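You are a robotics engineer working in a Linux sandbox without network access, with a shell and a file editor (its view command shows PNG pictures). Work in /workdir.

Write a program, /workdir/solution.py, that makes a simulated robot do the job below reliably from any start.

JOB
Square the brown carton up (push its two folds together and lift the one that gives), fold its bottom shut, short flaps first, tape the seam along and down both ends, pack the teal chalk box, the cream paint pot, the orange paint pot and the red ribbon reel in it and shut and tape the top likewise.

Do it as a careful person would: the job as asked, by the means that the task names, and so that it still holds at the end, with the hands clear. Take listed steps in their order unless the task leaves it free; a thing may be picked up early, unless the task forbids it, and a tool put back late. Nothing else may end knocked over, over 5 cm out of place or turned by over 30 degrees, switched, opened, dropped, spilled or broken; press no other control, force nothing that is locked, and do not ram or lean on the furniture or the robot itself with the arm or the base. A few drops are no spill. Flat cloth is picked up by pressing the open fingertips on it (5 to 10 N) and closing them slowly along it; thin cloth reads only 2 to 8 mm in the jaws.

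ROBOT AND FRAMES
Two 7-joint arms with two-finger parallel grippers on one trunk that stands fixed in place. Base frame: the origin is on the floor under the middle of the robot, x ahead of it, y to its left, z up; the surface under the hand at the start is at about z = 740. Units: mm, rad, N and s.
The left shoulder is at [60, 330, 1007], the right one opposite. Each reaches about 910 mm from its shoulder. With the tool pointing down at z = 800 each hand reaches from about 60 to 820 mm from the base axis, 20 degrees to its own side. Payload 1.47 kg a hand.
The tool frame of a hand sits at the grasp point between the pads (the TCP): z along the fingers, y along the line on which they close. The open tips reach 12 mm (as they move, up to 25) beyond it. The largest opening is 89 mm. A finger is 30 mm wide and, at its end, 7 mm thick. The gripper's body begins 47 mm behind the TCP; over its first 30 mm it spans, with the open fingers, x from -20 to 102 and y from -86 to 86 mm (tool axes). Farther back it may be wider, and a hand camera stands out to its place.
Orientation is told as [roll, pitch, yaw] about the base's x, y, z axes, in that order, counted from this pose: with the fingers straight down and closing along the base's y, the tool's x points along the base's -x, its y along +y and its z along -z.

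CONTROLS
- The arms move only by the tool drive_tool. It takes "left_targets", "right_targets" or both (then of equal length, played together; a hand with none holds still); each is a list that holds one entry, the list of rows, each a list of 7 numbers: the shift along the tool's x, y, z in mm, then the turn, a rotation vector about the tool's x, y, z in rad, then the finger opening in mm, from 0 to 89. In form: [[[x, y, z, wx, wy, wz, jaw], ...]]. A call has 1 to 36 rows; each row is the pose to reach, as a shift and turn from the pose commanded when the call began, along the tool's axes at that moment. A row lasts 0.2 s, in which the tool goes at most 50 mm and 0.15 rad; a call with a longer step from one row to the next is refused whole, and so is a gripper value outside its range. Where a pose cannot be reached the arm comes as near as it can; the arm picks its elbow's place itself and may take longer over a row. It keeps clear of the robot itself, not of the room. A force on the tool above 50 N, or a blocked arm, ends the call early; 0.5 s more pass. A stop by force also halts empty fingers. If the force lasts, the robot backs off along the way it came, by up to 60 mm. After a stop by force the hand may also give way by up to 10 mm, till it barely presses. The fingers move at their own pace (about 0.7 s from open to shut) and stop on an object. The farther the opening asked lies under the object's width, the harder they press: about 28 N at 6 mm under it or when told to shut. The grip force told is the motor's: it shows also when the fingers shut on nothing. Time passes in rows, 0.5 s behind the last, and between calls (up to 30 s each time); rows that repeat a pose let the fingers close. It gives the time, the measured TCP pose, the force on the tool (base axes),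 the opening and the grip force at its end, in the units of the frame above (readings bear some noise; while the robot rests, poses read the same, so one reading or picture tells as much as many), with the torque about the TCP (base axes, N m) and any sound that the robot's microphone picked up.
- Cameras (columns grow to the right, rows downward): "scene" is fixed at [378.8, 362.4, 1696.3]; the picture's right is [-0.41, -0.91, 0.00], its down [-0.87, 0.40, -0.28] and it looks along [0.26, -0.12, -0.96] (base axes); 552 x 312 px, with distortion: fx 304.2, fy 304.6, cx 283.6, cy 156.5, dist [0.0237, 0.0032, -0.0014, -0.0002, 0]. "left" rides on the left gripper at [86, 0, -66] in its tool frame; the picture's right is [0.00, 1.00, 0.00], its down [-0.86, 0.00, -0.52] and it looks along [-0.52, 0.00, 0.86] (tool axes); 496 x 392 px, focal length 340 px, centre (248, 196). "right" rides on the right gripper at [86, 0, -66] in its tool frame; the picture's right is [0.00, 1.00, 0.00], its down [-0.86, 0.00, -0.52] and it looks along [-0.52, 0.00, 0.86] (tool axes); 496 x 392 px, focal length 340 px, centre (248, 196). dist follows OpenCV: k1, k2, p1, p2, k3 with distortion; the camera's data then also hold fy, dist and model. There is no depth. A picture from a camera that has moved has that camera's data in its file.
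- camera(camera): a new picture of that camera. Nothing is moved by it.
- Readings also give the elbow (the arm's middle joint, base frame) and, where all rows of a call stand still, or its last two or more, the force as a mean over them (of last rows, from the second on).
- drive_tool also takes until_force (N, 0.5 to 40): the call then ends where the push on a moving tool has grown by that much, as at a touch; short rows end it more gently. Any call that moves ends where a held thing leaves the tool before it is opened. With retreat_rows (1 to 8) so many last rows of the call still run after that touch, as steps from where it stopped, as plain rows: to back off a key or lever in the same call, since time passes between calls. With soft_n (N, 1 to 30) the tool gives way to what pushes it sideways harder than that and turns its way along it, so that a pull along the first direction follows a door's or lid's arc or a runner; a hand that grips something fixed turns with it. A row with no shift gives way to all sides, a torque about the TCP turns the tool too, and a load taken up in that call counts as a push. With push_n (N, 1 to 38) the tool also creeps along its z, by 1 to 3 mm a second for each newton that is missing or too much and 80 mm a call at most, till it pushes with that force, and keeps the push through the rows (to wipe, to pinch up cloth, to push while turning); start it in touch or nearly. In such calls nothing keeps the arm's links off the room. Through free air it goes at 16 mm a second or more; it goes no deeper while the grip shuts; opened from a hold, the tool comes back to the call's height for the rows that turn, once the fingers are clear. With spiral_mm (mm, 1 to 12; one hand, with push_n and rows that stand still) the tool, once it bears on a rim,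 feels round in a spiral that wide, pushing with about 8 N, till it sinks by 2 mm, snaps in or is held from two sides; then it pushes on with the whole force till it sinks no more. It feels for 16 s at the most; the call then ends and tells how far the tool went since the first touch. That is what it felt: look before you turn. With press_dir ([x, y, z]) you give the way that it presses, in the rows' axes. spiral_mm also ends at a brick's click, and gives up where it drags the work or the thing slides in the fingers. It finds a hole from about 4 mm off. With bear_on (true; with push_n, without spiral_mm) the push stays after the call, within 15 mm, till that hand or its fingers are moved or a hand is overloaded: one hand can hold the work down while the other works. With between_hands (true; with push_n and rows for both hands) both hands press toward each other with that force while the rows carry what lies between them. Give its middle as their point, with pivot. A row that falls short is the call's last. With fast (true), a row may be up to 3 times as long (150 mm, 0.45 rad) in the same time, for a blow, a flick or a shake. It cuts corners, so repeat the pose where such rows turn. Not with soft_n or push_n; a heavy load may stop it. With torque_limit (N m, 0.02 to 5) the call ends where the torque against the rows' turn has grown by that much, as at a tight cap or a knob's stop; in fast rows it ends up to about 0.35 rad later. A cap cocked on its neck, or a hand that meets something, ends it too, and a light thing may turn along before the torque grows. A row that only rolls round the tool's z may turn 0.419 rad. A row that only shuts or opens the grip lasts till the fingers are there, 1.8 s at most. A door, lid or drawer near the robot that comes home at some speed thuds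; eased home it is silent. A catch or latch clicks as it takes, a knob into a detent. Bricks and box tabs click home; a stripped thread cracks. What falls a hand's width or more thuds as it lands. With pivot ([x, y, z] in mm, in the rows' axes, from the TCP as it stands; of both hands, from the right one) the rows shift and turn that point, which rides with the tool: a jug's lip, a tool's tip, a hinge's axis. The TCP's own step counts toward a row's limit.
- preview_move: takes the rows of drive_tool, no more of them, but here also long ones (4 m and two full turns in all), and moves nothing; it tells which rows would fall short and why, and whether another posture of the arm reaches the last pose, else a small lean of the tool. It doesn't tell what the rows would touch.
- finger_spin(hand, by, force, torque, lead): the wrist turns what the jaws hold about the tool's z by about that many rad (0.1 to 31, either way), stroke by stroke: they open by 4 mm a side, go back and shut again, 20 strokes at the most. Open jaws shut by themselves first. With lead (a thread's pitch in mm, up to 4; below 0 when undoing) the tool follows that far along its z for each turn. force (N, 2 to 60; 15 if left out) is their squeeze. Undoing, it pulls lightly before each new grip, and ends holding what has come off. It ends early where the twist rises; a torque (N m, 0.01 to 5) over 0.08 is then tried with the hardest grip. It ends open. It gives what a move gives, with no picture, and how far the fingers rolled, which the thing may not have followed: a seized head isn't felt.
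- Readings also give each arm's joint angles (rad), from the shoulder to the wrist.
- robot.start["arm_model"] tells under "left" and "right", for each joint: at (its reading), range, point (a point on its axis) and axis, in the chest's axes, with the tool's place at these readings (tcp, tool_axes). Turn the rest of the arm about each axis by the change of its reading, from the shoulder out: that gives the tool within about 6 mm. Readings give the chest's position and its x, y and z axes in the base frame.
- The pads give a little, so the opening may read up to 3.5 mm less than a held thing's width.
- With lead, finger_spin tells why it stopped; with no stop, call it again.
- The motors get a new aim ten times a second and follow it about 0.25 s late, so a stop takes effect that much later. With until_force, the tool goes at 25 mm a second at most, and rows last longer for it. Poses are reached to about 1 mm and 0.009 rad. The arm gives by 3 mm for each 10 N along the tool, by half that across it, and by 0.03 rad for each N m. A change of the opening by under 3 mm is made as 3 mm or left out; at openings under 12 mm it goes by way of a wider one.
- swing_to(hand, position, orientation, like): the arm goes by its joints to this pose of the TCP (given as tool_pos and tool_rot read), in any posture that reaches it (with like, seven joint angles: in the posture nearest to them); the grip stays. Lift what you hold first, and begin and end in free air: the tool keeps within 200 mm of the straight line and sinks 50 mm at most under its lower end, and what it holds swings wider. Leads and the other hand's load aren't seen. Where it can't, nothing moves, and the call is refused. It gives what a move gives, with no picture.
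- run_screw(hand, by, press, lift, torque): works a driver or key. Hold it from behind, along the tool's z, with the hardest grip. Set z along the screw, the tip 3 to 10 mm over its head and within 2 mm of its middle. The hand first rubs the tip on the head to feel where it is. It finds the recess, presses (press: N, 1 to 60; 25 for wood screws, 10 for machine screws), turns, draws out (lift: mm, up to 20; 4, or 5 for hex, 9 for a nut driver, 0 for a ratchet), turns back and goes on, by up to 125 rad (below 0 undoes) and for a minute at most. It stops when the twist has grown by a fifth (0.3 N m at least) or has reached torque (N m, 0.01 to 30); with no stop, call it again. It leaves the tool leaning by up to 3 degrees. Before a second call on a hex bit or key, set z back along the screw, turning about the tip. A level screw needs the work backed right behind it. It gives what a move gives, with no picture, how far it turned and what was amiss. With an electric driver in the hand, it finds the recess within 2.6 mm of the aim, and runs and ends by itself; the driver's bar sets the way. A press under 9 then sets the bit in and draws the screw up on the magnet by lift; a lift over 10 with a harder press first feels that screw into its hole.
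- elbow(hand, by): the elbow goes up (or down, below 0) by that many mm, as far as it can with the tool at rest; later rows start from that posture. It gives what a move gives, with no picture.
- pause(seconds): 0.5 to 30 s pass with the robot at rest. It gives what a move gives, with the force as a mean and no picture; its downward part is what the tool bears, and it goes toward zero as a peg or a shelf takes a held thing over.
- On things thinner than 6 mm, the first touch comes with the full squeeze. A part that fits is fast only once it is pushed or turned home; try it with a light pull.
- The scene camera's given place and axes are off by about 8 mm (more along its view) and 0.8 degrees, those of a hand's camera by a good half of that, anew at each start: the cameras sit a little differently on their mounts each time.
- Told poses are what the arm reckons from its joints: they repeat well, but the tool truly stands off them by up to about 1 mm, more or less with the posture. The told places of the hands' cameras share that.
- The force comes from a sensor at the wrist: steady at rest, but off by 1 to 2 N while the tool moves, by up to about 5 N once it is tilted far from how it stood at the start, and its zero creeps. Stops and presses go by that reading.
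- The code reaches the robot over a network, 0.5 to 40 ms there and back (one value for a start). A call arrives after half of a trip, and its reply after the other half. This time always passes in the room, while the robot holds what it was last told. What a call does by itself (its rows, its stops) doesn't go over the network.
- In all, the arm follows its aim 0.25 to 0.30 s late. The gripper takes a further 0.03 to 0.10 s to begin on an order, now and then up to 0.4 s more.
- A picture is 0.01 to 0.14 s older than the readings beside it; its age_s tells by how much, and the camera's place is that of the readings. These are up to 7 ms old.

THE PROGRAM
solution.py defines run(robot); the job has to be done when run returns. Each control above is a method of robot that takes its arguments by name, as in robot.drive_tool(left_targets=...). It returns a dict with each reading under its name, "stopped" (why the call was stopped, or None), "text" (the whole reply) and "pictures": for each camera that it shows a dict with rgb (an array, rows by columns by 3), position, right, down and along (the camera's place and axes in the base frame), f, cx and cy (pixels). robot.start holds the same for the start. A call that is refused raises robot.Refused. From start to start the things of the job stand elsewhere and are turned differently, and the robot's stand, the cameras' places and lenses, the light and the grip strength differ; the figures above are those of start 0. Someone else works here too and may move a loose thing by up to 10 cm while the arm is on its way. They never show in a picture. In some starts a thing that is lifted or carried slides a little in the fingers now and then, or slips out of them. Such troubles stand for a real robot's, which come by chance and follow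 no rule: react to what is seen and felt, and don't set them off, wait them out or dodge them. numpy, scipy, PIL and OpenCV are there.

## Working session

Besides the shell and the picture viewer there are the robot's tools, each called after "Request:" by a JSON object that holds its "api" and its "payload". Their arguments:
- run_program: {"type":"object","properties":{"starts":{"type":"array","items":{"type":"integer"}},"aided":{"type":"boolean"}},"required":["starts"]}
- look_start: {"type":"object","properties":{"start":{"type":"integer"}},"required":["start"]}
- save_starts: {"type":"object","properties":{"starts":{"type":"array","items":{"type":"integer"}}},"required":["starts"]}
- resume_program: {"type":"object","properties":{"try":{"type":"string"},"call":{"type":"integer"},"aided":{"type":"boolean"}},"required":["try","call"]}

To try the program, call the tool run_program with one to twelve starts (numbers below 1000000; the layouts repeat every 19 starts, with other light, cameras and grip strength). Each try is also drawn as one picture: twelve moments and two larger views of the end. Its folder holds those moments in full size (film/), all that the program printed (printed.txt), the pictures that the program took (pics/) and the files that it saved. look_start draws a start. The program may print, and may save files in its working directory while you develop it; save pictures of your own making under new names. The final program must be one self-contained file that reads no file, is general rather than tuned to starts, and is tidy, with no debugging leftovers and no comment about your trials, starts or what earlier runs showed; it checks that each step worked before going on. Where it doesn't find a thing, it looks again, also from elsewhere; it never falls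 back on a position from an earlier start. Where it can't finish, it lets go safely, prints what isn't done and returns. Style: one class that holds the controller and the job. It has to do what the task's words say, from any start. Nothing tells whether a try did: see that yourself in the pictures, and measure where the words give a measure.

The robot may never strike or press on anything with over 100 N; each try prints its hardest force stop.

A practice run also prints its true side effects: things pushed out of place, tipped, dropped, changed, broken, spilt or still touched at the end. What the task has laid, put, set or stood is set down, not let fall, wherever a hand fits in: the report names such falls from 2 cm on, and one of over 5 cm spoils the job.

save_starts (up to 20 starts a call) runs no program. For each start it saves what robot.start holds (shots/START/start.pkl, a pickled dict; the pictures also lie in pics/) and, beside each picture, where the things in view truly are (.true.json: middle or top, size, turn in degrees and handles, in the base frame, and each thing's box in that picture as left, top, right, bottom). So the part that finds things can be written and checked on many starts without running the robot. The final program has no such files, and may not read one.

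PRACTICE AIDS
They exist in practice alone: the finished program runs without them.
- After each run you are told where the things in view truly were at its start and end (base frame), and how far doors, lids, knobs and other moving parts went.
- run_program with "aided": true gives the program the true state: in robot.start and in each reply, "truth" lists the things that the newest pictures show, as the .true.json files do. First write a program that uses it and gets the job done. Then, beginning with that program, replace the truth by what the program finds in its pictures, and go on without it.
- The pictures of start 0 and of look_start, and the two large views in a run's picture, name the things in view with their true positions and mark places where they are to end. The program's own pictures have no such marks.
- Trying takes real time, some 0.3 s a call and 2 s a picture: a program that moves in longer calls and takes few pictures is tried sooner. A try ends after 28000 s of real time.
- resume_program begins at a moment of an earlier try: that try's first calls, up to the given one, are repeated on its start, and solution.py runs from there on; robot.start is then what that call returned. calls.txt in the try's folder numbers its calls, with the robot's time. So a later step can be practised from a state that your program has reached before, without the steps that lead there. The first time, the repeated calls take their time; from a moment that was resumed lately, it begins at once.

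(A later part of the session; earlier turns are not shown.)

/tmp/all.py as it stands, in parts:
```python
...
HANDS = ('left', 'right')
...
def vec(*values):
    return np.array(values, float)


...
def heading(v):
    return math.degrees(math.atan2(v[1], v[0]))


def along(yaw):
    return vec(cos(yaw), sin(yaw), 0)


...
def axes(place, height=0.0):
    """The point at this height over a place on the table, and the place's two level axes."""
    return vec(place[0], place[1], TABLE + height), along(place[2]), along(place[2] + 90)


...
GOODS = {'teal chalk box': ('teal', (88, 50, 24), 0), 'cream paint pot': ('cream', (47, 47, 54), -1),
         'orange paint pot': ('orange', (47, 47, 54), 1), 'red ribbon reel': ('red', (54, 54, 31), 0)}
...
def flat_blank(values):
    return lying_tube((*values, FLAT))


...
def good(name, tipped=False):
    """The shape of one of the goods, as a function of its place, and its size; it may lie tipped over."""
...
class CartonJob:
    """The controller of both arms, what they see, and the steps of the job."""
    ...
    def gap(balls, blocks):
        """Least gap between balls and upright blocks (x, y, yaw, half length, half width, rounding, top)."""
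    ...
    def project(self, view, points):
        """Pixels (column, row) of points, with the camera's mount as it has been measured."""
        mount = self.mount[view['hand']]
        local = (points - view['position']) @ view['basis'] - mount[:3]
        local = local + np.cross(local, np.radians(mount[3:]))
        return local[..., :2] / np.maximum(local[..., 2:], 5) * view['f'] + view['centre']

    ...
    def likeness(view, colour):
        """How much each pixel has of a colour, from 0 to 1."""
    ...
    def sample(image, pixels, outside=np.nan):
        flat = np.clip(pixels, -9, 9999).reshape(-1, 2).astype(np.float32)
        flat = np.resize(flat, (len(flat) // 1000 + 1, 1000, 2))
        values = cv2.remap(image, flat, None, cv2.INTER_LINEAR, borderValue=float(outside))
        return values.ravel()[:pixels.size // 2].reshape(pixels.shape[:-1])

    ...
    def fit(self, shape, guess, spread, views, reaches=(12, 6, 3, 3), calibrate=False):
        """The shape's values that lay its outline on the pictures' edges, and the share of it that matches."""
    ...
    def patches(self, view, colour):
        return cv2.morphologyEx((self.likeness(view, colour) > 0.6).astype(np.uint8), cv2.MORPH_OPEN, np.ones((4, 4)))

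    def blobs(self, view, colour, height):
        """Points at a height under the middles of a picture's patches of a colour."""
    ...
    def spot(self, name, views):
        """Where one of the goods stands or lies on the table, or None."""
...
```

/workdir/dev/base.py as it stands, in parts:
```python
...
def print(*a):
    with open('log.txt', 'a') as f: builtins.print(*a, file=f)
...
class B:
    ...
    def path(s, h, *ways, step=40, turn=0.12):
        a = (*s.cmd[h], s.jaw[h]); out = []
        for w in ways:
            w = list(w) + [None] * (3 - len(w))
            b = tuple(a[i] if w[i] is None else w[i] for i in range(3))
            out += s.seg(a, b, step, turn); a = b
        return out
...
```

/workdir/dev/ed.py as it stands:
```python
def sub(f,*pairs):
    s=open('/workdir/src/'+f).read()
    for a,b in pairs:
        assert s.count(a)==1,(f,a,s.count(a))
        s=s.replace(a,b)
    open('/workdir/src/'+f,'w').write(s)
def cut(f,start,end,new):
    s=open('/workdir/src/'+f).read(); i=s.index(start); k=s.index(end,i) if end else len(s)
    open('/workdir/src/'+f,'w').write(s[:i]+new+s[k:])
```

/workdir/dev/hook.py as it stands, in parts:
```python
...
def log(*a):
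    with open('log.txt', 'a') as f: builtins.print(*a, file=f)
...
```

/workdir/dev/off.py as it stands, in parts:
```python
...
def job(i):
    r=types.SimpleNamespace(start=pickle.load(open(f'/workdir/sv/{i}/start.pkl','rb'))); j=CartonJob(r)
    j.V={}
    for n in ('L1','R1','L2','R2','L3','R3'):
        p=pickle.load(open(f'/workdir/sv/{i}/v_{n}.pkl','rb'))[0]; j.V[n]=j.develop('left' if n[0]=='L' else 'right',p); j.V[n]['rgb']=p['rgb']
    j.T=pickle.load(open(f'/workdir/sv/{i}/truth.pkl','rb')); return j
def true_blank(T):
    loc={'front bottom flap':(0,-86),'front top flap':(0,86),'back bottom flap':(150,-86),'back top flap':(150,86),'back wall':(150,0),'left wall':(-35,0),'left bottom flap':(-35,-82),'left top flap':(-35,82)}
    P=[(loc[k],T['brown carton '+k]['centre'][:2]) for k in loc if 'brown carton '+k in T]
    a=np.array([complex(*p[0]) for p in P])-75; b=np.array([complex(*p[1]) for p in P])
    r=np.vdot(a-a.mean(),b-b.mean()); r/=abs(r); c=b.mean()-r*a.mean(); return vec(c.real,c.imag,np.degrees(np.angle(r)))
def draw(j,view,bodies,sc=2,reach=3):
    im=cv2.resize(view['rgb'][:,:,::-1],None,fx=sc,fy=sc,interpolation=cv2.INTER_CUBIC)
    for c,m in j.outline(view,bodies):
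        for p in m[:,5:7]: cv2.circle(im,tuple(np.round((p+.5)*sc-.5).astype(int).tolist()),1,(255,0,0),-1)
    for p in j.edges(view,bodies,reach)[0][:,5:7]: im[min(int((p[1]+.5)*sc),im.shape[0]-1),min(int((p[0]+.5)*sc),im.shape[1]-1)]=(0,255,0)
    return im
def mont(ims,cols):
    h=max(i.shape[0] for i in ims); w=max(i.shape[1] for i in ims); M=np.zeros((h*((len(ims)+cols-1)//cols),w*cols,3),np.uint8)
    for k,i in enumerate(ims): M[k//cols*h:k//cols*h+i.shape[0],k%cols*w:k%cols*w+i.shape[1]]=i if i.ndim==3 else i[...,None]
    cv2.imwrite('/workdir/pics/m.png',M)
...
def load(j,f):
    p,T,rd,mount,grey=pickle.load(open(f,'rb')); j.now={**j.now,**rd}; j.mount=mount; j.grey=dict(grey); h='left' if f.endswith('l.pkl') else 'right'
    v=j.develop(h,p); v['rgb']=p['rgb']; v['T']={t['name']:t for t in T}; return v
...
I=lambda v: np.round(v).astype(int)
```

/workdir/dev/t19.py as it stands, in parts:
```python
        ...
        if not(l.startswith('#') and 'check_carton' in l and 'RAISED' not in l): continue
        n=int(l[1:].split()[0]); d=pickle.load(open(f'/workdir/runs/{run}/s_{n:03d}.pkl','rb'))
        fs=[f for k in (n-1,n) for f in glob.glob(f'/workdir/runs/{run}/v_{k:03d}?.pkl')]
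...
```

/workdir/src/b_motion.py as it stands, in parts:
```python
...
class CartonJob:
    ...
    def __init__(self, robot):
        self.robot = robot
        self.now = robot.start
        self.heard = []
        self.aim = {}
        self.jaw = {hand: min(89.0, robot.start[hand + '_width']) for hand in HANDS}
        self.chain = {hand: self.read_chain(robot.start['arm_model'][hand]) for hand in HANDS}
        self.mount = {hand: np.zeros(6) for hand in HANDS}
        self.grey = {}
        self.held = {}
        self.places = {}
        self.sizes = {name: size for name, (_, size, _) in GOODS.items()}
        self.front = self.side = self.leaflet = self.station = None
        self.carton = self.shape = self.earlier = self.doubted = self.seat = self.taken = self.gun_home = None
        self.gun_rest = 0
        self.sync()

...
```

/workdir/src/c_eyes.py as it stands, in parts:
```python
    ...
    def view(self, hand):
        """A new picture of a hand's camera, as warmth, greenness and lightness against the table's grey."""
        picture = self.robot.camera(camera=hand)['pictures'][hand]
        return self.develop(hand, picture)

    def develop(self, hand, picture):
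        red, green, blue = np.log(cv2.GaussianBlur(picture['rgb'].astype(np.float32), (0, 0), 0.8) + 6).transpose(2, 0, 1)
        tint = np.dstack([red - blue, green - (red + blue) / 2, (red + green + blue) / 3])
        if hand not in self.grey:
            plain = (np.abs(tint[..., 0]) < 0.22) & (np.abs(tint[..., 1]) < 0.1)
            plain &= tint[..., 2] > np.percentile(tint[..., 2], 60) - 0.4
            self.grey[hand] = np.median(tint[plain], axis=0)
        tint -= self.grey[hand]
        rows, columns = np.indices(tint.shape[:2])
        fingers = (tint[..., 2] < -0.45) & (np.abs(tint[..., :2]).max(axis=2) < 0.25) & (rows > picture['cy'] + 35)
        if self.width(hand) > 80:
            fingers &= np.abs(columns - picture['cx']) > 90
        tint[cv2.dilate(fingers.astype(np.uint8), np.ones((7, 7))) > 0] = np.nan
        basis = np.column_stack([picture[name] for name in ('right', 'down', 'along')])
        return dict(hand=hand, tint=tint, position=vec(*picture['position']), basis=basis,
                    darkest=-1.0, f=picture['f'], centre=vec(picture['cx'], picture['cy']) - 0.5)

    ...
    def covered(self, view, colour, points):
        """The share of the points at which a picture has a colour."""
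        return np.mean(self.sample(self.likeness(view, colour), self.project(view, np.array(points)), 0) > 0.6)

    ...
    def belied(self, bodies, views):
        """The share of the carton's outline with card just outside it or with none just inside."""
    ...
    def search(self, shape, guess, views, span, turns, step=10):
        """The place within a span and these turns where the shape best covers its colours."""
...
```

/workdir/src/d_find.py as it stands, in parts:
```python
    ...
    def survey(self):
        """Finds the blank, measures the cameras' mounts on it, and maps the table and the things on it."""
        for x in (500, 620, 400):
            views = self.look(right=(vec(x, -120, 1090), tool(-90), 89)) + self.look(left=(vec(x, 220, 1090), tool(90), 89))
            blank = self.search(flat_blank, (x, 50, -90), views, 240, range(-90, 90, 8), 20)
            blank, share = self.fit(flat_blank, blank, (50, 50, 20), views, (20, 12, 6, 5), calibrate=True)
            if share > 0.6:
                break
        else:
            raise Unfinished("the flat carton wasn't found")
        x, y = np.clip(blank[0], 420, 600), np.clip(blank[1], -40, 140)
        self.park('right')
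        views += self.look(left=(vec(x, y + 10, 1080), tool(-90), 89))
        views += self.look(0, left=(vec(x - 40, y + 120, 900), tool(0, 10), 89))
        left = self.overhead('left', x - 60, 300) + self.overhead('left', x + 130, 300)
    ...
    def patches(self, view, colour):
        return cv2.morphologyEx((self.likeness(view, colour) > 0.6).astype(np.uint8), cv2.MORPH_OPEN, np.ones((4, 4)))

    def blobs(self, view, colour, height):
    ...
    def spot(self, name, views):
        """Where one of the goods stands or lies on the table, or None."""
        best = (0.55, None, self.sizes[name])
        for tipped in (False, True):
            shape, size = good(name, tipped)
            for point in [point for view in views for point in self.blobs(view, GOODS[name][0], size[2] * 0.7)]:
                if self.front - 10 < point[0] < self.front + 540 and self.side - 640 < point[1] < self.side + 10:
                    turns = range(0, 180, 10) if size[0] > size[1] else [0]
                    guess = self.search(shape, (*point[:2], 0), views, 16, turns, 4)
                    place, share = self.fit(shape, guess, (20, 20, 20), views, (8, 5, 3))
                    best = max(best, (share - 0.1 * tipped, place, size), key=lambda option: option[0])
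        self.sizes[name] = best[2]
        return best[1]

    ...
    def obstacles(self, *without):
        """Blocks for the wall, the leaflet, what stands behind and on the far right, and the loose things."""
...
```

View /workdir/pics/m.png

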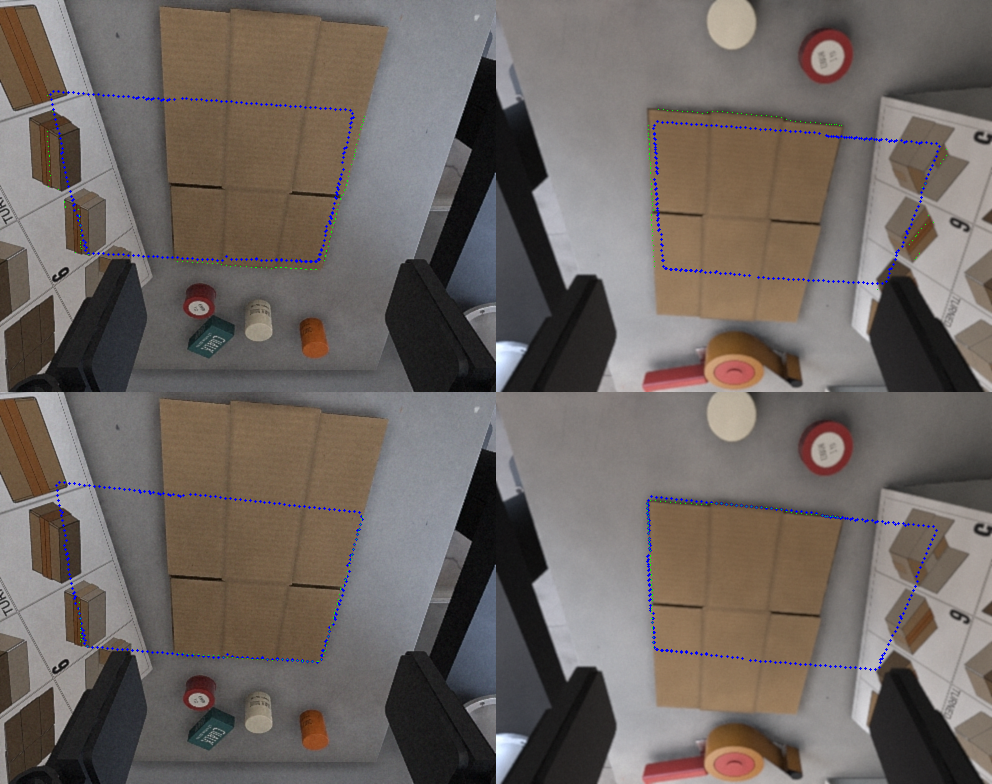

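```bash
cd /workdir/dev; cat > t24.py <<'E'
from off import *
j=job(17); ims=[]
for n in ('013','080','333'):
    v=load(j,f'/workdir/runs/072_start36/v_{n}l.pkl'); T=v['T'].get('cream paint pot')
    b=good('cream paint pot')[0]((804,307,0))
    px=j.project(v,vec(804,307,794)).astype(int); np.set_printoptions(precision=2); print(px,j.grey['left'],v['tint'][px[1]-8:px[1]+8,px[0]-8:px[0]+8].reshape(-1,3).mean(0), [I(p) for p in j.blobs(v,'cream',38)], j.fit(good('cream paint pot')[0],(804,307,0),(20,20,20),[v],(8,5,3)))
    ims+=[draw(j,v,b,1),(j.likeness(v,'cream')*255).astype(np.uint8)]
mont(ims[::2]+ims[1::2],3)
E
python3 t24.py
```

```text
[-252 -500] [-0.   -0.01  4.91] [nan nan nan] [] (array([804., 307.,   0.]), np.float64(0.0))
[87 50] [-0.   -0.01  4.91] [0.18 0.04 0.35] [array([804, 304, 778])] (array([802.62, 305.12,  -0.12]), np.float64(0.6176470588235294))
[ -34 -141] [-0.   -0.01  4.91] [-0.04 -0.    0.31] [array([641, -25, 778])] (array([804., 307.,   0.]), np.float64(0.0))/workdir/dev/t24.py:6: RuntimeWarning: Mean of empty slice.
  px=j.project(v,vec(804,307,794)).astype(int); np.set_printoptions(precision=2); print(px,j.grey['left'],v['tint'][px[1]-8:px[1]+8,px[0]-8:px[0]+8].reshape(-1,3).mean(0), [I(p) for p in j.blobs(v,'cream',38)], j.fit(good('cream paint pot')[0],(804,307,0),(20,20,20),[v],(8,5,3)))
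numpy/_core/_methods.py:136: RuntimeWarning: invalid value encountered in divide
  ret = um.true_divide(
```

View /workdir/pics/m.png

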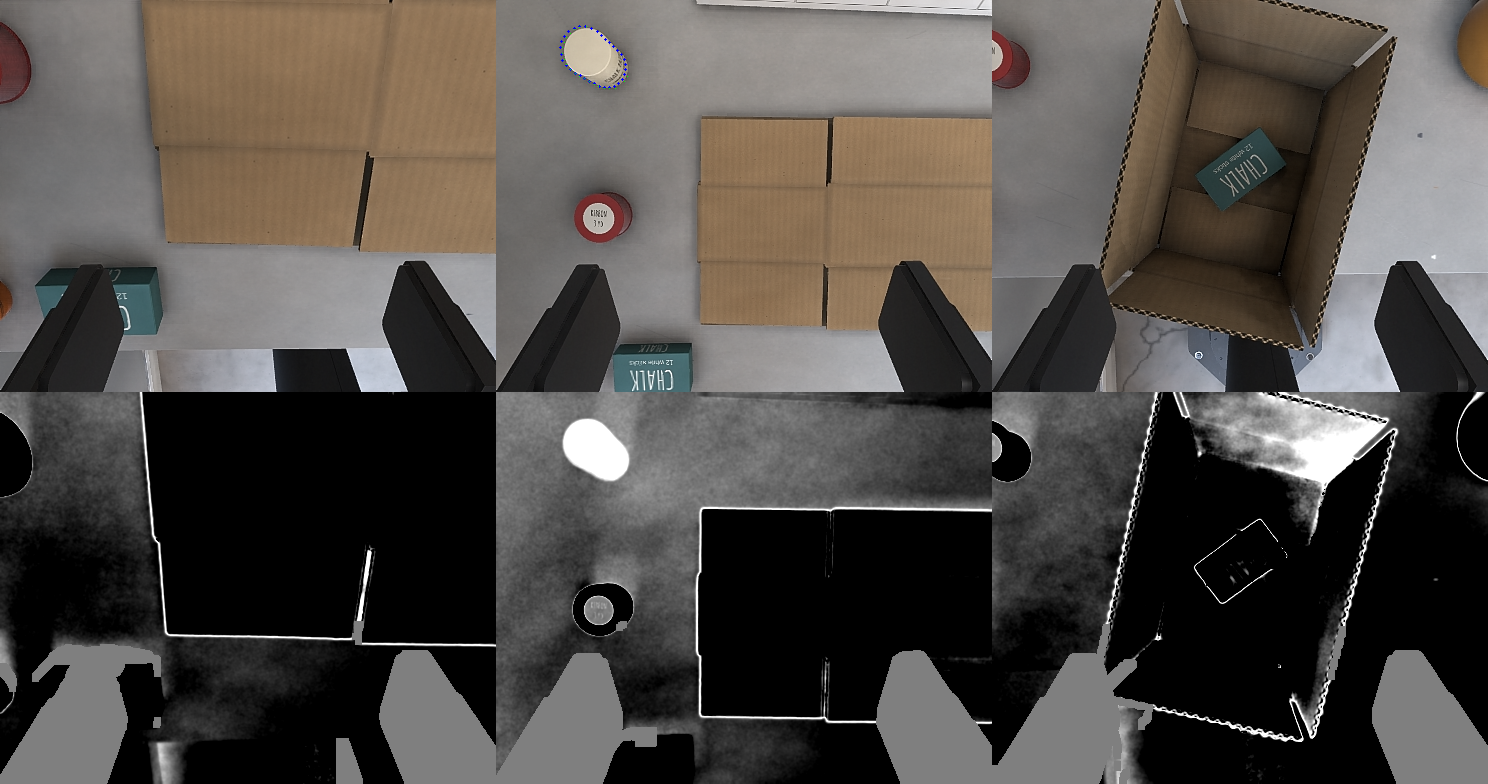

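```bash
cd /workdir/dev; cat > t25.py <<'E'
from off import *
j=job(17); np.set_printoptions(precision=2); out=[]; inn=[]
for r in sorted(glob.glob('/workdir/runs/0[67]*')):
    rows=[]; rin=[]
    for f in sorted(glob.glob(r+'/v_*l.pkl')):
        try: p,T,*_=pickle.load(open(f,'rb'))
        except Exception: continue
        T={t['name']:t for t in T}; t=T.get('cream paint pot')
        if not t or p['along'][2]>-.9 or t['tilt']>5: continue
        try: v=load(j,f)
        except Exception: continue
        c=vec(*t['centre']); px=j.project(v,c+Z*27)
        if not(40<px[0]<456 and 40<px[1]<250): continue
        S=lambda P:np.nanmedian(np.stack([j.sample(v['tint'][...,i].copy(),j.project(v,np.array(P))) for i in range(3)],1),0)
        top=S([c+Z*27+along(a)*12 for a in range(0,360,30)]); ring=S([c-Z*27+along(a)*75 for a in range(0,360,10)])
        d=heading(v['position']-c); side=S([c+along(d+a)*23+Z*z for a in(-50,-25,0,25,50) for z in(-15,0,10)])
        (rin if c[2]>769 else rows).append(np.r_[top[[0,2]],ring[[0,2]],side[[0,2]]])
        if c[2]<=769: out.append(f)
    if rows:
        R=np.array(rows); d=R[:,:2]-R[:,2:4]
        print(r[-11:],len(R),'top',R[:,:2].min(0),R[:,:2].max(0),'d',d.min(0),'side',(R[:,4:]-R[:,2:4]).mean(0),'ring',R[:,2].min().round(2),R[:,2].max().round(2),'IN',np.array(rin)[:,:2].min(0) if rin else '',np.array(rin)[:,:2].max(0) if rin else '')
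pickle.dump(out,open('/tmp/cream.pkl','wb'))
E
python3 t25.py 2>/dev/null | cut -c1-190
```

```text
064_start15 1 top [0.14 0.02] [0.14 0.02] d [0.13 0.35] side [0.17 0.2 ] ring 0.01 0.01 IN  
064_start16 1 top [0.1  0.33] [0.1  0.33] d [0.11 0.35] side [ 0.14 -0.14] ring -0.01 -0.01 IN  
/064_start8 1 top [0.13 0.42] [0.13 0.42] d [0.12 0.33] side [ 0.06 -0.47] ring 0.01 0.01 IN  
066_start15 1 top [0.14 0.03] [0.14 0.03] d [0.14 0.35] side [0.16 0.21] ring 0.01 0.01 IN [ 0.21 -0.44] [ 0.44 -0.07]
066_start16 1 top [0.11 0.33] [0.11 0.33] d [0.11 0.35] side [ 0.16 -0.15] ring -0.01 -0.01 IN [ 0.2  -0.46] [ 0.44 -0.03]
/067_start0 2 top [0.14 0.04] [0.15 0.16] d [0.14 0.3 ] side [ 0.14 -0.01] ring 0.01 0.01 IN [ 0.17 -0.62] [1.06 0.02]
067_start13 1 top [0.13 0.31] [0.13 0.31] d [0.13 0.38] side [0.13 0.34] ring 0.0 0.0 IN [ 0.17 -0.41] [ 0.45 -0.04]
/067_start2 1 top [0.13 0.23] [0.13 0.23] d [0.13 0.35] side [0.13 0.09] ring -0.0 -0.0 IN [ 0.19 -0.5 ] [ 1.02 -0.1 ]
/067_start6 3 top [0.11 0.  ] [0.14 0.2 ] d [0.06 0.34] side [ 0.11 -0.01] ring 0.01 0.05 IN [ 0.21 -0.59] [ 0.45 -0.16]
/067_start7 1 top [0.13 0.2 ] [0.13 0.2 ] d [0.12 0.35] side [ 0.01 -0.1 ] ring 0.01 0.01 IN  
/069_start1 2 top [0.13 0.14] [0.15 0.21] d [0.12 0.43] side [0.12 0.1 ] ring 0.01 0.02 IN [ 0.19 -0.6 ] [ 0.43 -0.15]
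069_start10 3 top [0.11 0.33] [0.13 0.5 ] d [0.11 0.4 ] side [0.09 0.01] ring -0.0 0.01 IN  
069_start11 3 top [0.16 0.23] [0.17 0.34] d [0.1  0.43] side [0.12 0.08] ring 0.05 0.06 IN  
069_start26 1 top [0.15 0.3 ] [0.15 0.3 ] d [0.12 0.34] side [ 0.03 -0.17] ring 0.03 0.03 IN [ 0.25 -0.42] [ 1.04 -0.17]
/069_start4 1 top [0.11 0.43] [0.11 0.43] d [0.11 0.37] side [ 0.04 -0.19] ring 0.01 0.01 IN [ 0.19 -0.27] [1.   0.12]
/069_start5 6 top [0.12 0.17] [0.13 0.4 ] d [0.12 0.36] side [0.14 0.01] ring -0.0 0.01 IN [ 0.17 -0.5 ] [0.45 0.01]
/069_start9 1 top [0.14 0.07] [0.14 0.07] d [0.13 0.31] side [0.15 0.08] ring 0.01 0.01 IN [ 0.18 -0.53] [0.44 0.04]
070_start12 1 top [0.13 0.32] [0.13 0.32] d [0.13 0.34] side [0.14 0.3 ] ring -0.0 -0.0 IN  
070_start14 1 top [0.12 0.21] [0.12 0.21] d [0.13 0.34] side [0.13 0.12] ring -0.01 -0.01 IN  
070_start17 1 top [0.16 0.29] [0.16 0.29] d [0.13 0.34] side [0.1  0.02] ring 0.03 0.03 IN  
070_start18 2 top [0.09 0.18] [0.11 0.18] d [0.09 0.36] side [ 0.14 -0.08] ring -0.0 0.0 IN  
/070_start8 1 top [0.13 0.43] [0.13 0.43] d [0.12 0.32] side [ 0.06 -0.45] ring 0.01 0.01 IN  
072_start19 2 top [0.18 0.02] [0.18 0.1 ] d [0.15 0.37] side [ 0.12 -0.05] ring 0.03 0.04 IN [ 0.18 -0.44] [ 0.42 -0.09]
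072_start21 1 top [0.13 0.23] [0.13 0.23] d [0.13 0.39] side [0.16 0.21] ring 0.0 0.0 IN [ 0.21 -0.56] [ 0.45 -0.12]
072_start27 4 top [0.12 0.04] [0.14 0.28] d [0.11 0.32] side [ 0.15 -0.26] ring 0.01 0.02 IN [ 0.18 -0.45] [ 0.42 -0.1 ]
072_start31 2 top [0.12 0.23] [0.13 0.3 ] d [0.13 0.17] side [ 0.14 -0.22] ring -0.01 -0.0 IN [ 0.15 -0.27] [0.44 0.1 ]
072_start33 2 top [0.13 0.22] [0.13 0.25] d [0.13 0.36] side [0.11 0.06] ring -0.0 0.0 IN [ 0.16 -0.09] [0.18 0.  ]
072_start36 34 top [0.18 0.08] [0.2  0.45] d [0.12 0.31] side [0.12 0.23] ring 0.05 0.07 IN  
072_start37 1 top [0.12 0.21] [0.12 0.21] d [0.12 0.36] side [0.13 0.12] ring -0.01 -0.01 IN [ 0.17 -0.47] [ 0.44 -0.13]
```

```bash
cd /workdir; for r in 19 21 27 36; do grep -h contents runs/072_start$r/log.txt | cut -c1-150 | head -5; done; cd dev; cat > t24.py <<'E'
from off import *
j=job(17); ims=[]
for r in (19,21,27,31,33,37):
    n=[int(l.split()[0][1:]) for l in open(f'/workdir/runs/072_start{r}/log.txt') if ' contents' in l][-1]
    v=load(j,f'/workdir/runs/072_start{r}/v_{n:03d}l.pkl'); ims.append(v['rgb'][20:330,100:400,::-1]); ims.append((j.likeness(v,'cream')*255).astype(np.uint8)[20:330,100:400])
mont(ims[::2]+ims[1::2],6)
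E
python3 t24.py
```

```text
#397 contents {} []
#411 contents {'tea': (154, 0, -3)} []
#425 contents {'tea': (152, 1, -2), 'cre': (165, -49, -7)} []
#445 contents {'tea': (158, 0, -2), 'cre': (153, -63, -5), 'ora': (149, 81, 0)} []
#470 contents {'tea': (64, 2, -3), 'cre': (220, -41, -4), 'ora': (146, 81, 1), 'red': (109, 0, 1)} []
#235 contents {} []
#251 contents {'tea': (148, -2, -2)} []
#265 contents {'tea': (150, -2, -1), 'cre': (134, -70, -4)} []
#279 contents {'tea': (151, -1, -2), 'cre': (135, -72, -5), 'ora': (142, 82, 0)} []
#293 contents {'tea': (74, 0, -1), 'cre': (184, -58, -1), 'ora': (140, 83, 0), 'red': (99, -3, -1)} []
#244 contents {} []
#259 contents {'tea': (144, -1, -4)} []
#273 contents {'tea': (144, -1, -4), 'cre': (173, -39, -12)} []
#288 contents {'tea': (136, -1, -3), 'cre': (180, -36, -12), 'ora': (146, 81, 0)} []
#302 contents {'tea': (73, -2, 0), 'cre': (210, -36, -7), 'ora': (145, 81, 0), 'red': (111, 0, -1)} []
#317 contents {} []
#333 contents {'tea': (156, 1, 0)} []
#361 contents {'tea': (155, 1, -1)} []
#391 contents {'tea': (149, 1, 0)} []
#421 contents {'tea': (156, 1, 0)} []
```

View /workdir/pics/m.png

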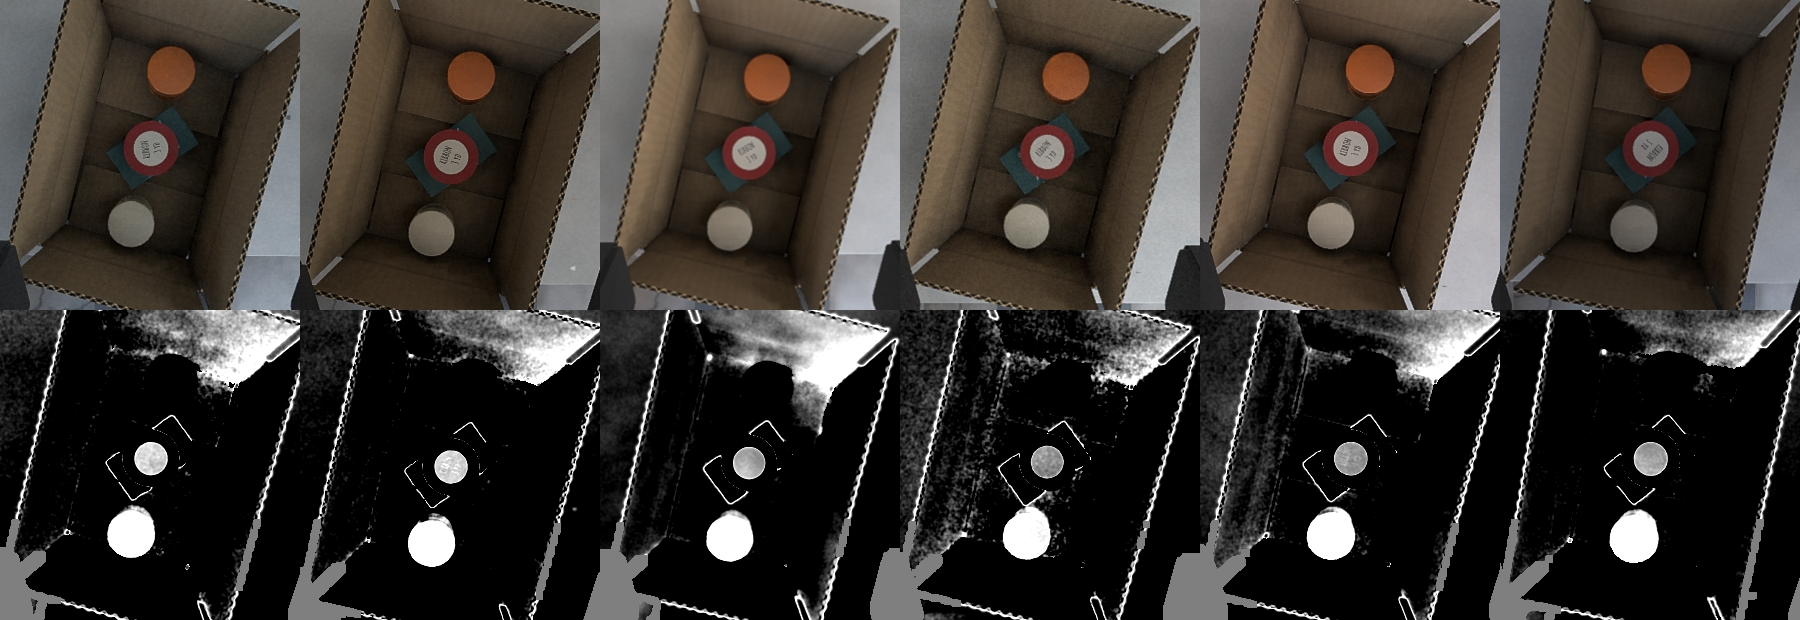

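```bash
cd /workdir; cat > /tmp/e.py <<'E'
import sys; sys.path.insert(0,'/workdir/dev')
from ed import *
sub('c_eyes.py',("""        tint -= self.grey[hand]
""","""        tint -= self.grey[hand]
        bare = ((np.abs(tint[..., :2]) < (0.1, 0.06)).all(axis=2) & (tint[..., 2] > -0.6)).astype(np.float32)
        for channel in (0, 1):
            tint[..., channel] -= cv2.blur(tint[..., channel] * bare, (121, 121)) / (cv2.blur(bare, (121, 121)) + 0.1)
"""))
sub('d_find.py',("""        return cv2.morphologyEx((self.likeness(view, colour) > 0.6).astype(np.uint8), cv2.MORPH_OPEN, np.ones((4, 4)))
""","""        \"\"\"Where a picture clearly has a colour; cream is pale, so it must also be lighter than what is round it.\"\"\"
        mask = self.likeness(view, colour) > 0.6
        if colour == 'cream':
            light = np.nan_to_num(view['tint'][..., 2], nan=-0.5)
            mask &= light > cv2.blur(light, (101, 101)) + 0.16
        return cv2.morphologyEx(mask.astype(np.uint8), cv2.MORPH_OPEN, np.ones((4, 4)))
"""),
("""            blank = self.search(flat_blank, (x, 50, -90), views, 240, range(-90, 90, 8), 20)
            blank, share = self.fit(flat_blank, blank, (50, 50, 20), views, (20, 12, 6, 5), calibrate=True)
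""","""            self.mount = {hand: np.zeros(6) for hand in HANDS}
            guesses = [self.search(flat_blank, (x, 50, yaw), views, 240, range(0, 45, 5), 15) for yaw in range(-180, 0, 45)]
            blank, _ = max((self.fit(flat_blank, guess, (50, 50, 20), views, (20, 12)) for guess in guesses),
                           key=lambda fitted: self.covered(views[0], 'card', flat_blank(fitted[0])) - self.belied(flat_blank(fitted[0]), views))
            blank, share = self.fit(flat_blank, blank, (50, 50, 20), views, (12, 6, 5), calibrate=True)
"""))
sub('d_find.py',("""            blank, _ = max((self.fit(flat_blank, guess, (50, 50, 20), views, (20, 12)) for guess in guesses),
                           key=lambda fitted: self.covered(views[0], 'card', flat_blank(fitted[0])) - self.belied(flat_blank(fitted[0]), views))
""","""            blank = min((self.fit(flat_blank, guess, (50, 50, 20), views, (20, 12))[0] for guess in guesses),
                        key=lambda place: self.belied(flat_blank(place), views))
"""))
E
python3 /tmp/e.py; cd dev; cat > t26.py <<'E'
from off import *
for r in sorted(glob.glob('/workdir/runs/07[02]*')+glob.glob('/workdir/runs/06[79]*')):
    j=job(int(r.split('start')[1])%19); t0=time.time()
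    views=[load(j,f) for f in sorted(glob.glob(r+'/v_*'))[:2]]
    j.mount={h:np.zeros(6) for h in HANDS}; tb=true_blank(views[0]['T'])
    G=[j.search(flat_blank,(500,50,yaw),views,240,range(0,45,5),15) for yaw in range(-180,0,45)]
    P=[j.fit(flat_blank,g,(50,50,20),views,(20,12))[0] for g in G]; B=[j.belied(flat_blank(p),views) for p in P]
    b,s=j.fit(flat_blank,P[np.argmin(B)],(50,50,20),views,(12,6,5),calibrate=True)
    print(r[-7:],I(b-tb),'%.2f'%s,np.round(B,2).tolist(),'%.1fs'%(time.time()-t0))
E
python3 t26.py
```

```text
_start0 [-1 -5  0] 0.99 [0.75, 0.41, 0.28, 0.59] 1.0s
start13 [ 1 -5  0] 1.00 [0.36, 0.01, 0.01, 0.33] 0.9s
_start2 [-2 -1  0] 0.97 [0.44, 0.0, 0.4, 0.47] 0.9s
_start3 [1 5 0] 0.99 [0.0, 0.51, 0.51, 0.48] 0.9s
_start6 [-2 -4  0] 0.97 [0.49, 0.0, 0.0, 0.49] 0.9s
_start7 [-4  7  0] 0.99 [0.61, 0.8, 0.0, 0.06] 0.9s
_start1 [1 0 0] 1.00 [0.46, 0.0, 0.0, 0.44] 0.9s
start10 [ 3 -3  0] 1.00 [0.4, 0.0, 0.0, 0.46] 0.9s
start11 [-2 -2  0] 1.00 [0.4, 0.0, 0.0, 0.4] 0.9s
start22 [6 4 0] 0.99 [0.0, 0.49, 0.51, 0.5] 0.9s
start26 [-5  1  0] 1.00 [0.4, 0.72, 0.0, 0.08] 0.9s
_start4 [-2  1  0] 0.99 [0.12, 0.08, 0.52, 0.41] 0.9s
_start5 [ 1 -3  0] 1.00 [0.49, 0.0, 0.0, 0.5] 0.9s
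_start9 [0 0 0] 1.00 [0.5, 0.27, 0.0, 0.77] 0.9s
start12 [2 0 0] 1.00 [0.44, 0.0, 0.45, 0.58] 0.9s
start14 [ 1 -1  0] 0.98 [0.38, 0.4, 0.0, 0.0] 0.9s
start17 [-3 -1  0] 1.00 [0.45, 0.01, 0.01, 0.45] 0.8s
start18 [ 0 -2  0] 0.92 [0.53, 0.03, 0.03, 0.49] 0.8s
_start8 [-2 -2  0] 0.99 [0.59, 0.01, 0.01, 0.42] 0.9s
start19 [-1  0  0] 0.99 [0.4, 0.35, 0.0, 0.72] 0.9s
start20 [-5  1  0] 1.00 [0.42, 0.01, 0.01, 0.42] 0.8s
start21 [2 0 0] 0.97 [0.44, 0.0, 0.3, 0.47] 0.8s
start27 [-1 -1  1] 0.98 [0.55, 0.01, 0.11, 0.43] 0.8s
start31 [-1 -2  0] 1.00 [0.44, 0.0, 0.29, 0.48] 0.8s
start33 [-3  5  0] 0.99 [0.42, 0.42, 0.06, 0.11] 0.9s
start36 [-5  0  0] 0.99 [0.41, 0.0, 0.0, 0.43] 0.9s
start37 [-1  3  0] 0.92 [0.57, 0.0, 0.0, 0.77] 0.9s
```

```bash
cd /workdir/dev; cat > t27.py <<'E'
from off import *
import collections
res=collections.defaultdict(list)
for r in sorted(glob.glob('/workdir/runs/07[02]*')+glob.glob('/workdir/runs/06[79]*')):
    j=job(int(r.split('start')[1])%19); L=open(r+'/log.txt').read().split('\n')
    sv=[l for l in L if ' survey [' in l]
    if not sv: continue
    j.front,j.side=map(float,sv[0].split(']')[1].split()[:2])
    fs=[]
    for f in sorted(glob.glob(r+'/v_*l.pkl')):
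        p,T,*_=pickle.load(open(f,'rb'))
        if p['along'][2]<-.97 and 1100<p['position'][2]: fs.append(f)
    for f in fs[:9]:
        v=load(j,f)
        for name in GOODS:
            t=v['T'].get(name); sh=[]
            j.fit=lambda *a,**k:(lambda r:(sh.append(r[1]),r)[1])(CartonJob.fit(j,*a,**k))
            c=vec(*t['centre']) if t else None
            inside=t and t['centre'][2]>740+GOODS[name][1][2]/2+3
            if inside: continue
            px=j.project(v,c) if t else vec(-99,-99)
            vis=40<px[0]<456 and 35<px[1]<245
            p=j.spot(name,[v])
            if p is None:
                if vis: print('MISS',f[-22:],name,I(px),np.round(sh,2).tolist())
            elif t is None or np.linalg.norm(p[:2]-c[:2])>5 or tuple(j.sizes[name])!=GOODS[name][1]: print('WRONG',f[-22:],name,p,c,j.sizes[name],np.round(sh,2).tolist())
            elif vis: res[name].append(max(sh))
    ns=[int(l.split()[0][1:]) for l in L if ' contents' in l][:3]
    for n in ns[:2]:
        v=load(j,r+f'/v_{n:03d}l.pkl'); st=pickle.load(open(r+f'/s_{n:03d}.pkl','rb'))
        middle,u,vv=axes(st['carton'],30); grid=np.mgrid[-104:105:4,-68:69:4].reshape(2,-1).T
        res['falsecream'].append(int((j.sample(j.patches(v,'cream'),j.project(v,middle+grid@np.array([u,vv])),0)>0).sum()))
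for k,x in res.items(): print(k,len(x),np.round(sorted(x)[:5],2).tolist(),max(x))
E
python3 t27.py 2>&1 | cut -c1-170 | tail -40
```

```text
WRONG /067_start0/v_310l.pkl red ribbon reel [758.6 466.1   0.8] [765. 463. 755.] (54, 54, 31) [0.62, 0.37]
WRONG 067_start13/v_015l.pkl teal chalk box [434.2 272.  166.2] [439. 274. 752.] (88, 50, 24) [0.84, 0.2]
WRONG 067_start13/v_017l.pkl red ribbon reel [638.5 322.1   0.3] [642. 326. 755.] (54, 54, 31) [0.81, 0.43]
WRONG 067_start13/v_163l.pkl teal chalk box [437.9 269.  166.3] [439. 274. 752.] (88, 50, 24) [0.88, 0.76]
WRONG /067_start3/v_014l.pkl red ribbon reel [497.1 368.4   0.5] [492. 366. 755.] (54, 54, 31) [1.0, 0.43]
WRONG /067_start3/v_016l.pkl orange paint pot [697.6 368.4   2.6] [693. 366. 767.] (47, 47, 54) [0.1, 1.0, 0.13, 0.38]
WRONG /067_start6/v_016l.pkl teal chalk box [618.3 496.5  81.3] [624. 497. 752.] (88, 50, 24) [0.8, 0.42]
WRONG /067_start6/v_018l.pkl teal chalk box [618.2 497.3  82.5] [624. 497. 752.] (88, 50, 24) [0.6, 0.4]
WRONG /067_start6/v_018l.pkl red ribbon reel [726.3 392.7  -0.5] [731. 390. 755.] (54, 54, 31) [0.85, 0.39]
WRONG /067_start7/v_020l.pkl teal chalk box [718.  375.2  17. ] [709. 372. 752.] (88, 50, 24) [1.0, 0.59]
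WRONG /067_start7/v_020l.pkl cream paint pot [582.1 374.8   1.1] [572. 372. 767.] (47, 47, 54) [0.68, 0.26]
WRONG /067_start7/v_020l.pkl orange paint pot [630.1 457.8  -9.3] [621. 454. 767.] (47, 47, 54) [1.0, 0.43]
WRONG /067_start7/v_022l.pkl teal chalk box [716.2 376.   16.8] [709. 372. 752.] (88, 50, 24) [1.0, 0.29]
WRONG /067_start7/v_022l.pkl cream paint pot [578.6 375.8  -2.5] [572. 372. 767.] (47, 47, 54) [0.84, 0.47]
WRONG /067_start7/v_022l.pkl red ribbon reel [771.6 472.2  -3.6] [763. 468. 755.] (54, 54, 31) [0.68, 0.3]
WRONG /069_start1/v_156l.pkl teal chalk box [552.2 350.1 144.4] [579. 355. 752.] (88, 50, 24) [0.6, 0.62]
MISS 069_start11/v_019l.pkl cream paint pot [241 177] [0.5, 0.15]
WRONG 069_start26/v_020l.pkl teal chalk box [707.6 378.5  17.2] [709. 372. 752.] (88, 50, 24) [1.0, 0.56]
WRONG 069_start26/v_020l.pkl cream paint pot [571.5 378.1  -0. ] [572. 372. 767.] (47, 47, 54) [0.93, 0.23]
WRONG 069_start26/v_020l.pkl orange paint pot [619.6 460.    9.7] [621. 454. 767.] (47, 47, 54) [1.0, 0.45]
WRONG 069_start26/v_022l.pkl teal chalk box [708.5 378.6  17.2] [709. 372. 752.] (88, 50, 24) [1.0, 0.24]
WRONG 069_start26/v_022l.pkl cream paint pot [572.2 377.8  -1.9] [572. 372. 767.] (47, 47, 54) [1.0, 0.42]
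WRONG 069_start26/v_022l.pkl red ribbon reel [763.  474.8  -2. ] [763. 468. 755.] (54, 54, 31) [0.64, 0.33]
MISS 069_start26/v_468l.pkl red ribbon reel [137 224] [0.4, 0.29]
WRONG /069_start4/v_018l.pkl teal chalk box [488.4 277.8 174.4] [490. 272. 752.] (88, 50, 24) [1.0, 0.22]
WRONG /069_start4/v_018l.pkl orange paint pot [437.6 372.3  -8.4] [438. 367. 767.] (47, 47, 54) [1.0, 0.3]
WRONG /069_start4/v_020l.pkl red ribbon reel [629.1 280.    0. ] [629. 275. 755.] (54, 54, 31) [0.96, 0.43]
WRONG /069_start4/v_162l.pkl orange paint pot [440.8 357.7  10.2] [438. 367. 767.] (47, 47, 54) [0.6, 0.4]
WRONG /070_start8/v_017l.pkl red ribbon reel [674.8 221.2  -0.8] [670. 224. 755.] (54, 54, 31) [0.67, 0.38]
WRONG 072_start31/v_225l.pkl teal chalk box [443.5 302.5  44.3] [439. 304. 752.] [88. 24. 50.] [0.62, 0.73]
WRONG 072_start33/v_015l.pkl cream paint pot [397.  435.   -1.8] [396. 430. 767.] (47, 47, 54) [0.97, 0.34]
WRONG 072_start33/v_017l.pkl teal chalk box [463.  313.5  36.4] [463. 308. 752.] (88, 50, 24) [1.0, 0.27]
WRONG 072_start33/v_017l.pkl orange paint pot [564.  371.2   2.9] [563. 366. 767.] (47, 47, 54) [1.0, 0.23]
WRONG 072_start33/v_017l.pkl red ribbon reel [355.5 351.2  -1.4] [356. 346. 755.] (54, 54, 31) [0.83, 0.31]
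WRONG 072_start33/v_264l.pkl red ribbon reel [357.7 329.1   3.1] [356. 346. 755.] [54. 31. 54.] [0.55, 0.67]
orange paint pot 39 [0.96, 0.97, 0.97, 0.97, 0.97] 1.0
cream paint pot 38 [0.62, 0.67, 0.69, 0.7, 0.73] 1.0
red ribbon reel 38 [0.64, 0.64, 0.65, 0.66, 0.67] 1.0
teal chalk box 39 [0.6, 0.62, 0.64, 0.71, 0.71] 1.0
falsecream 14 [0, 0, 0, 0, 0] 0
```

```bash
cd /workdir; cat > /tmp/e.py <<'E'
import sys; sys.path.insert(0,'/workdir/dev')
from ed import *
sub('d_find.py',("best = (0.55, None, self.sizes[name])","best = (0.48, None, self.sizes[name])"),
("""                if self.front - 10 < point[0] < self.front + 540 and self.side - 640 < point[1] < self.side + 10:
""","""                free = self.gap(np.array([(*point, 0)]), self.obstacles(*self.places)) > 0
                if free and point[0] > self.front - 10 and point[1] > self.side - 640:
"""))
E
python3 /tmp/e.py; for r in 19 33 37; do echo == $r; grep -E "seat|take_gun|put_gun|lay_gun|slide|fetch|STOP|RAISED|find tape" runs/072_start$r/log.txt | grep -v "lay_tape" | sed 's/ [a-z][BTW]=[-0-9]*//g; s/array//g; s/  */ /g' | cut -c1-150 | head -22; done
```

```text
== 19
#171 take_gun [ 603.4 -265.5 33.8] 44.6 [-53.9 -17. 5.4]
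#182 measure_seat [-56. -17. 6.7] 45.5 1.00 true 44.4 [-53.8 -17.5 6.1] [ 4 3 -2 17 9 11 15]
#216 measure_seat [-57.2 -17. 6.6] 46.5 1.00 true 45.8 [-54.9 -17.6 5.3] [ 7 -4 -5 21 5 9 18]
 #217 STOP set_elbow<put_gun_back stopped (right hand): the held thing left the tool; the commanded pose is now the measured
#217 put_gun_back RAISED Unfinished('the arm met something') 1.00 0.01 C[498 -18 864] y-10 t90
#218 put_gun_back RAISED Slipped('the tape gun slipped out of the hand') 1.00 0.01 C[498 -18 864] y-10 t90
#224 find tape gun [841. -72.6 1.2] tap[176 9 -1] 180 (([665, -82, 769]), -178.0, 0)
#226 find tape gun [ 666. -79.8 -177.6] tap[1 2 0] 0 (([665, -82, 769]), -178.0, 0)
#236 lay_gun_home 0 (([ 620, -254, 778]), 34.0, 4) C[514 29 864] y-3 t
#240 find tape gun [ 620.9 -256.5 35.1] tap[1 2 0] 0 (([ 620, -258, 769]), 35.0, 0)
#242 find tape gun [ 621.1 -256.3 35.1] tap[1 2 0] 0 (([ 620, -258, 769]), 35.0, 0)
#242 fetch_gun 0 (([ 620, -258, 769]), 35.0, 0) C[514 29 864] y-3 t
#295 find_carton RAISED Unfinished("the carton isn't as it should be") 0.39 0.03 C[493 -30 853] y-104 t92
#306 find_carton RAISED Unfinished("the carton isn't as it should be") 0.40 0.03 C[493 -30 853] y-104 t92
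#320 find_carton RAISED Unfinished("the carton isn't as it should be") 0.06 0.03 C[493 -30 853] y-104 t92
#339 find_carton RAISED Unfinished("the carton isn't as it should be") 0.38 0.03 C[493 -30 853] y-104 t92
#350 find_carton RAISED Unfinished("the carton isn't as it should be") 0.06 0.03 C[493 -30 853] y-104 t92
#362 find_carton RAISED Unfinished("the carton isn't as it should be") 0.35 0.03 C[493 -30 853] y-104 t92
#376 find_carton RAISED Unfinished("the carton isn't as it should be") 0.05 0.03 C[493 -30 853] y-104 t92
#456 slide 0 (([ 620, -258, 769]), 35.0, 0) C[490 -29 790] y166 
 #505 STOP take_gun<tape stopped in row 10 (right hand): the held thing left the tool; the commanded pose is now th
#505 take_gun RAISED Slipped('the tape gun slipped out of the hand') 0.01 0.01 C[490 -29 790] y166 t90
== 33
#150 take_gun [ 483.1 -295.7 30.2] 44.2 [-54.4 -17.3 -2.6]
#161 measure_seat [-57.7 -17. -2.7] 44.7 1.00 true 44.3 [-55.3 -16.9 -3.2] [ 6 0 -4 20 9 10 15]
#199 measure_seat [-58.2 -17. -2.9] 44.4 1.00 true 44.1 [-56. -16.4 -3.5] [ 5 -6 -2 23 6 9 18]
#207 put_gun_back (([ 481, -295, 769]), 30.0, 0)
#273 slide 0 (([ 481, -295, 769]), 30.0, 0) C[421 -15 790] y166 
#357 take_gun [ 482.7 -294.5 30.2] 45.3 [-55.7 -17.7 2.5]
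#368 measure_seat [-58.3 -17. 2.6] 45.7 1.00 true 45.3 [-55.6 -16.5 2.5] [ 6 1 -4 21 10 8 14]
#404 measure_seat [-58.5 -17. 1.9] 46.8 1.00 true 46.2 [-56.4 -17.2 2.5] [ 4 -6 -1 24 7 8 17]
 #407 STOP put_gun_back<tape stopped in row 18 (right hand): the held thing left the tool; the commanded pose is now th
#407 put_gun_back RAISED Slipped('the tape gun slipped out of the hand') 1.00 0.01 C[424 -16 790] y166 t90
#413 find tape gun [ 470.4 -332.9 26.3] tap[ 0 1 -1] 0 (([ 470, -334, 769]), 27.0, 0)
#415 find tape gun [ 470.5 -333.2 26.4] tap[ 0 1 -1] 0 (([ 470, -334, 769]), 27.0, 0)
#421 find tape gun [ 470.9 -333.2 26.4] tap[ 1 1 -1] 0 (([ 470, -334, 769]), 27.0, 0)
#423 find tape gun [ 470.9 -333.2 26.4] tap[ 1 1 -1] 0 (([ 470, -334, 769]), 27.0, 0)
#429 find tape gun [ 471.9 -333. 26.5] tap[ 1 1 -1] 0 (([ 471, -334, 769]), 27.0, 0)
#431 find tape gun [ 471.8 -332.9 26.5] tap[ 1 1 -1] 0 (([ 471, -334, 769]), 27.0, 0)
#437 find tape gun [ 473.2 -332.8 26.6] tap[1 0 0] 0 (([ 472, -333, 769]), 27.0, 0)
#439 find tape gun [ 472.9 -333.1 26.6] tap[1 0 0] 0 (([ 472, -333, 769]), 27.0, 0)
#445 find tape gun [ 473.1 -333. 26.6] tap[0 0 0] 0 (([ 473, -333, 769]), 27.0, 0)
#447 find tape gun [ 472.7 -333.2 26.6] tap[0 0 0] 0 (([ 473, -333, 769]), 27.0, 0)
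#453 find tape gun [ 473.3 -332.4 26.7] tap[0 1 0] 0 (([ 473, -333, 769]), 27.0, 0)
#455 find tape gun [ 474.2 -332.7 26.7] tap[1 0 0] 0 (([ 473, -333, 769]), 27.0, 0)
== 37
#145 find tape gun [ 490.1 -164. 8.4] tap[0 0 0] 0 (([ 490, -164, 769]), 8.0, 0)
#154 take_gun [ 490.1 -164.5 8.1] 44.1 [-55.8 -17.7 -3. ]
#164 measure_seat [-57.8 -17. -1.9] 44.9 0.97 true 44.8 [-55.6 -17.1 -3.2] [ 5 1 -2 19 9 9 16]
#201 measure_seat [-58.1 -17. -1.5] 44.1 1.00 true 43.8 [-56.7 -17.3 -3.1] [ 5 -4 -1 22 7 9 18]
 #205 STOP put_gun_back<tape stopped in row 6 (right hand): the held thing left the tool; the commanded pose is now the
#208 put_gun_back (([ 488, -180, 769]), 13.0, 0)
#347 find tape gun [ 488.1 -179.9 12.7] tap[0 0 0] 0 (([ 488, -180, 769]), 13.0, 0)
#356 take_gun [ 488.1 -180.5 12.6] 45.8 [-56.7 -17.6 0.6]
#365 measure_seat [-58.3 -17. 1. ] 46.4 0.99 true 45.4 [-56.8 -16.9 0.2] [ 2 2 1 20 10 8 14]
#400 measure_seat [-58.6 -17. 0.3] 47.4 1.00 true 46.2 [-57.5 -16.5 -0.1] [ 5 -4 0 23 8 8 17]
 #401 STOP put_gun_back<tape stopped in row 18 (right hand): the held thing left the tool; the commanded pose is now th
 #401 put_gun_back S l[ 330 249 1100] F[-0.9 0.1 0.2] w89 r[ 496 -127 1037] F[ 0.6 -0.1 -0.4] w0 thud C[429 44 790] y170 t90
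#401 put_gun_back RAISED Slipped('the tape gun slipped out of the hand') 1.00 0.01 C[429 44 790] y170 t90
#407 find tape gun [577. -8.5 10.9] tap[-1 1 0] 180 (([578, -10, 767]), 11.0, 176)
#413 find tape gun [574.8 -8.9 11. ] tap[-3 1 0] 180 (([578, -10, 767]), 11.0, 176)
 #417 STOP lay_gun_home<fetch_gun stopped in row 7 (right hand): the held thing left the tool; the commanded pose is now the
#417 lay_gun_home RAISED Slipped('the tape gun slipped out of the hand') 0.26 0.01 C[427 53 790] y172 t90
#426 find tape gun [562.4 11.3 23.9] tap[-2 1 0] 180 (([564, 10, 768]), 24.0, 178)
#428 find tape gun [563. 11.2 23.6] tap[-1 1 0] 180 (([564, 10, 768]), 24.0, 178)
#438 lay_gun_home 180 (([ 490, -178, 773]), 13.0, 6) C[406 62 790] y169 
#442 find tape gun [ 487.3 -178.6 13.2] tap[-1 0 0] 0 (([ 488, -179, 769]), 13.0, 0)
#444 find tape gun [ 487.3 -178.8 13.2] tap[-1 0 0] 0 (([ 488, -179, 769]), 13.0, 0)
```

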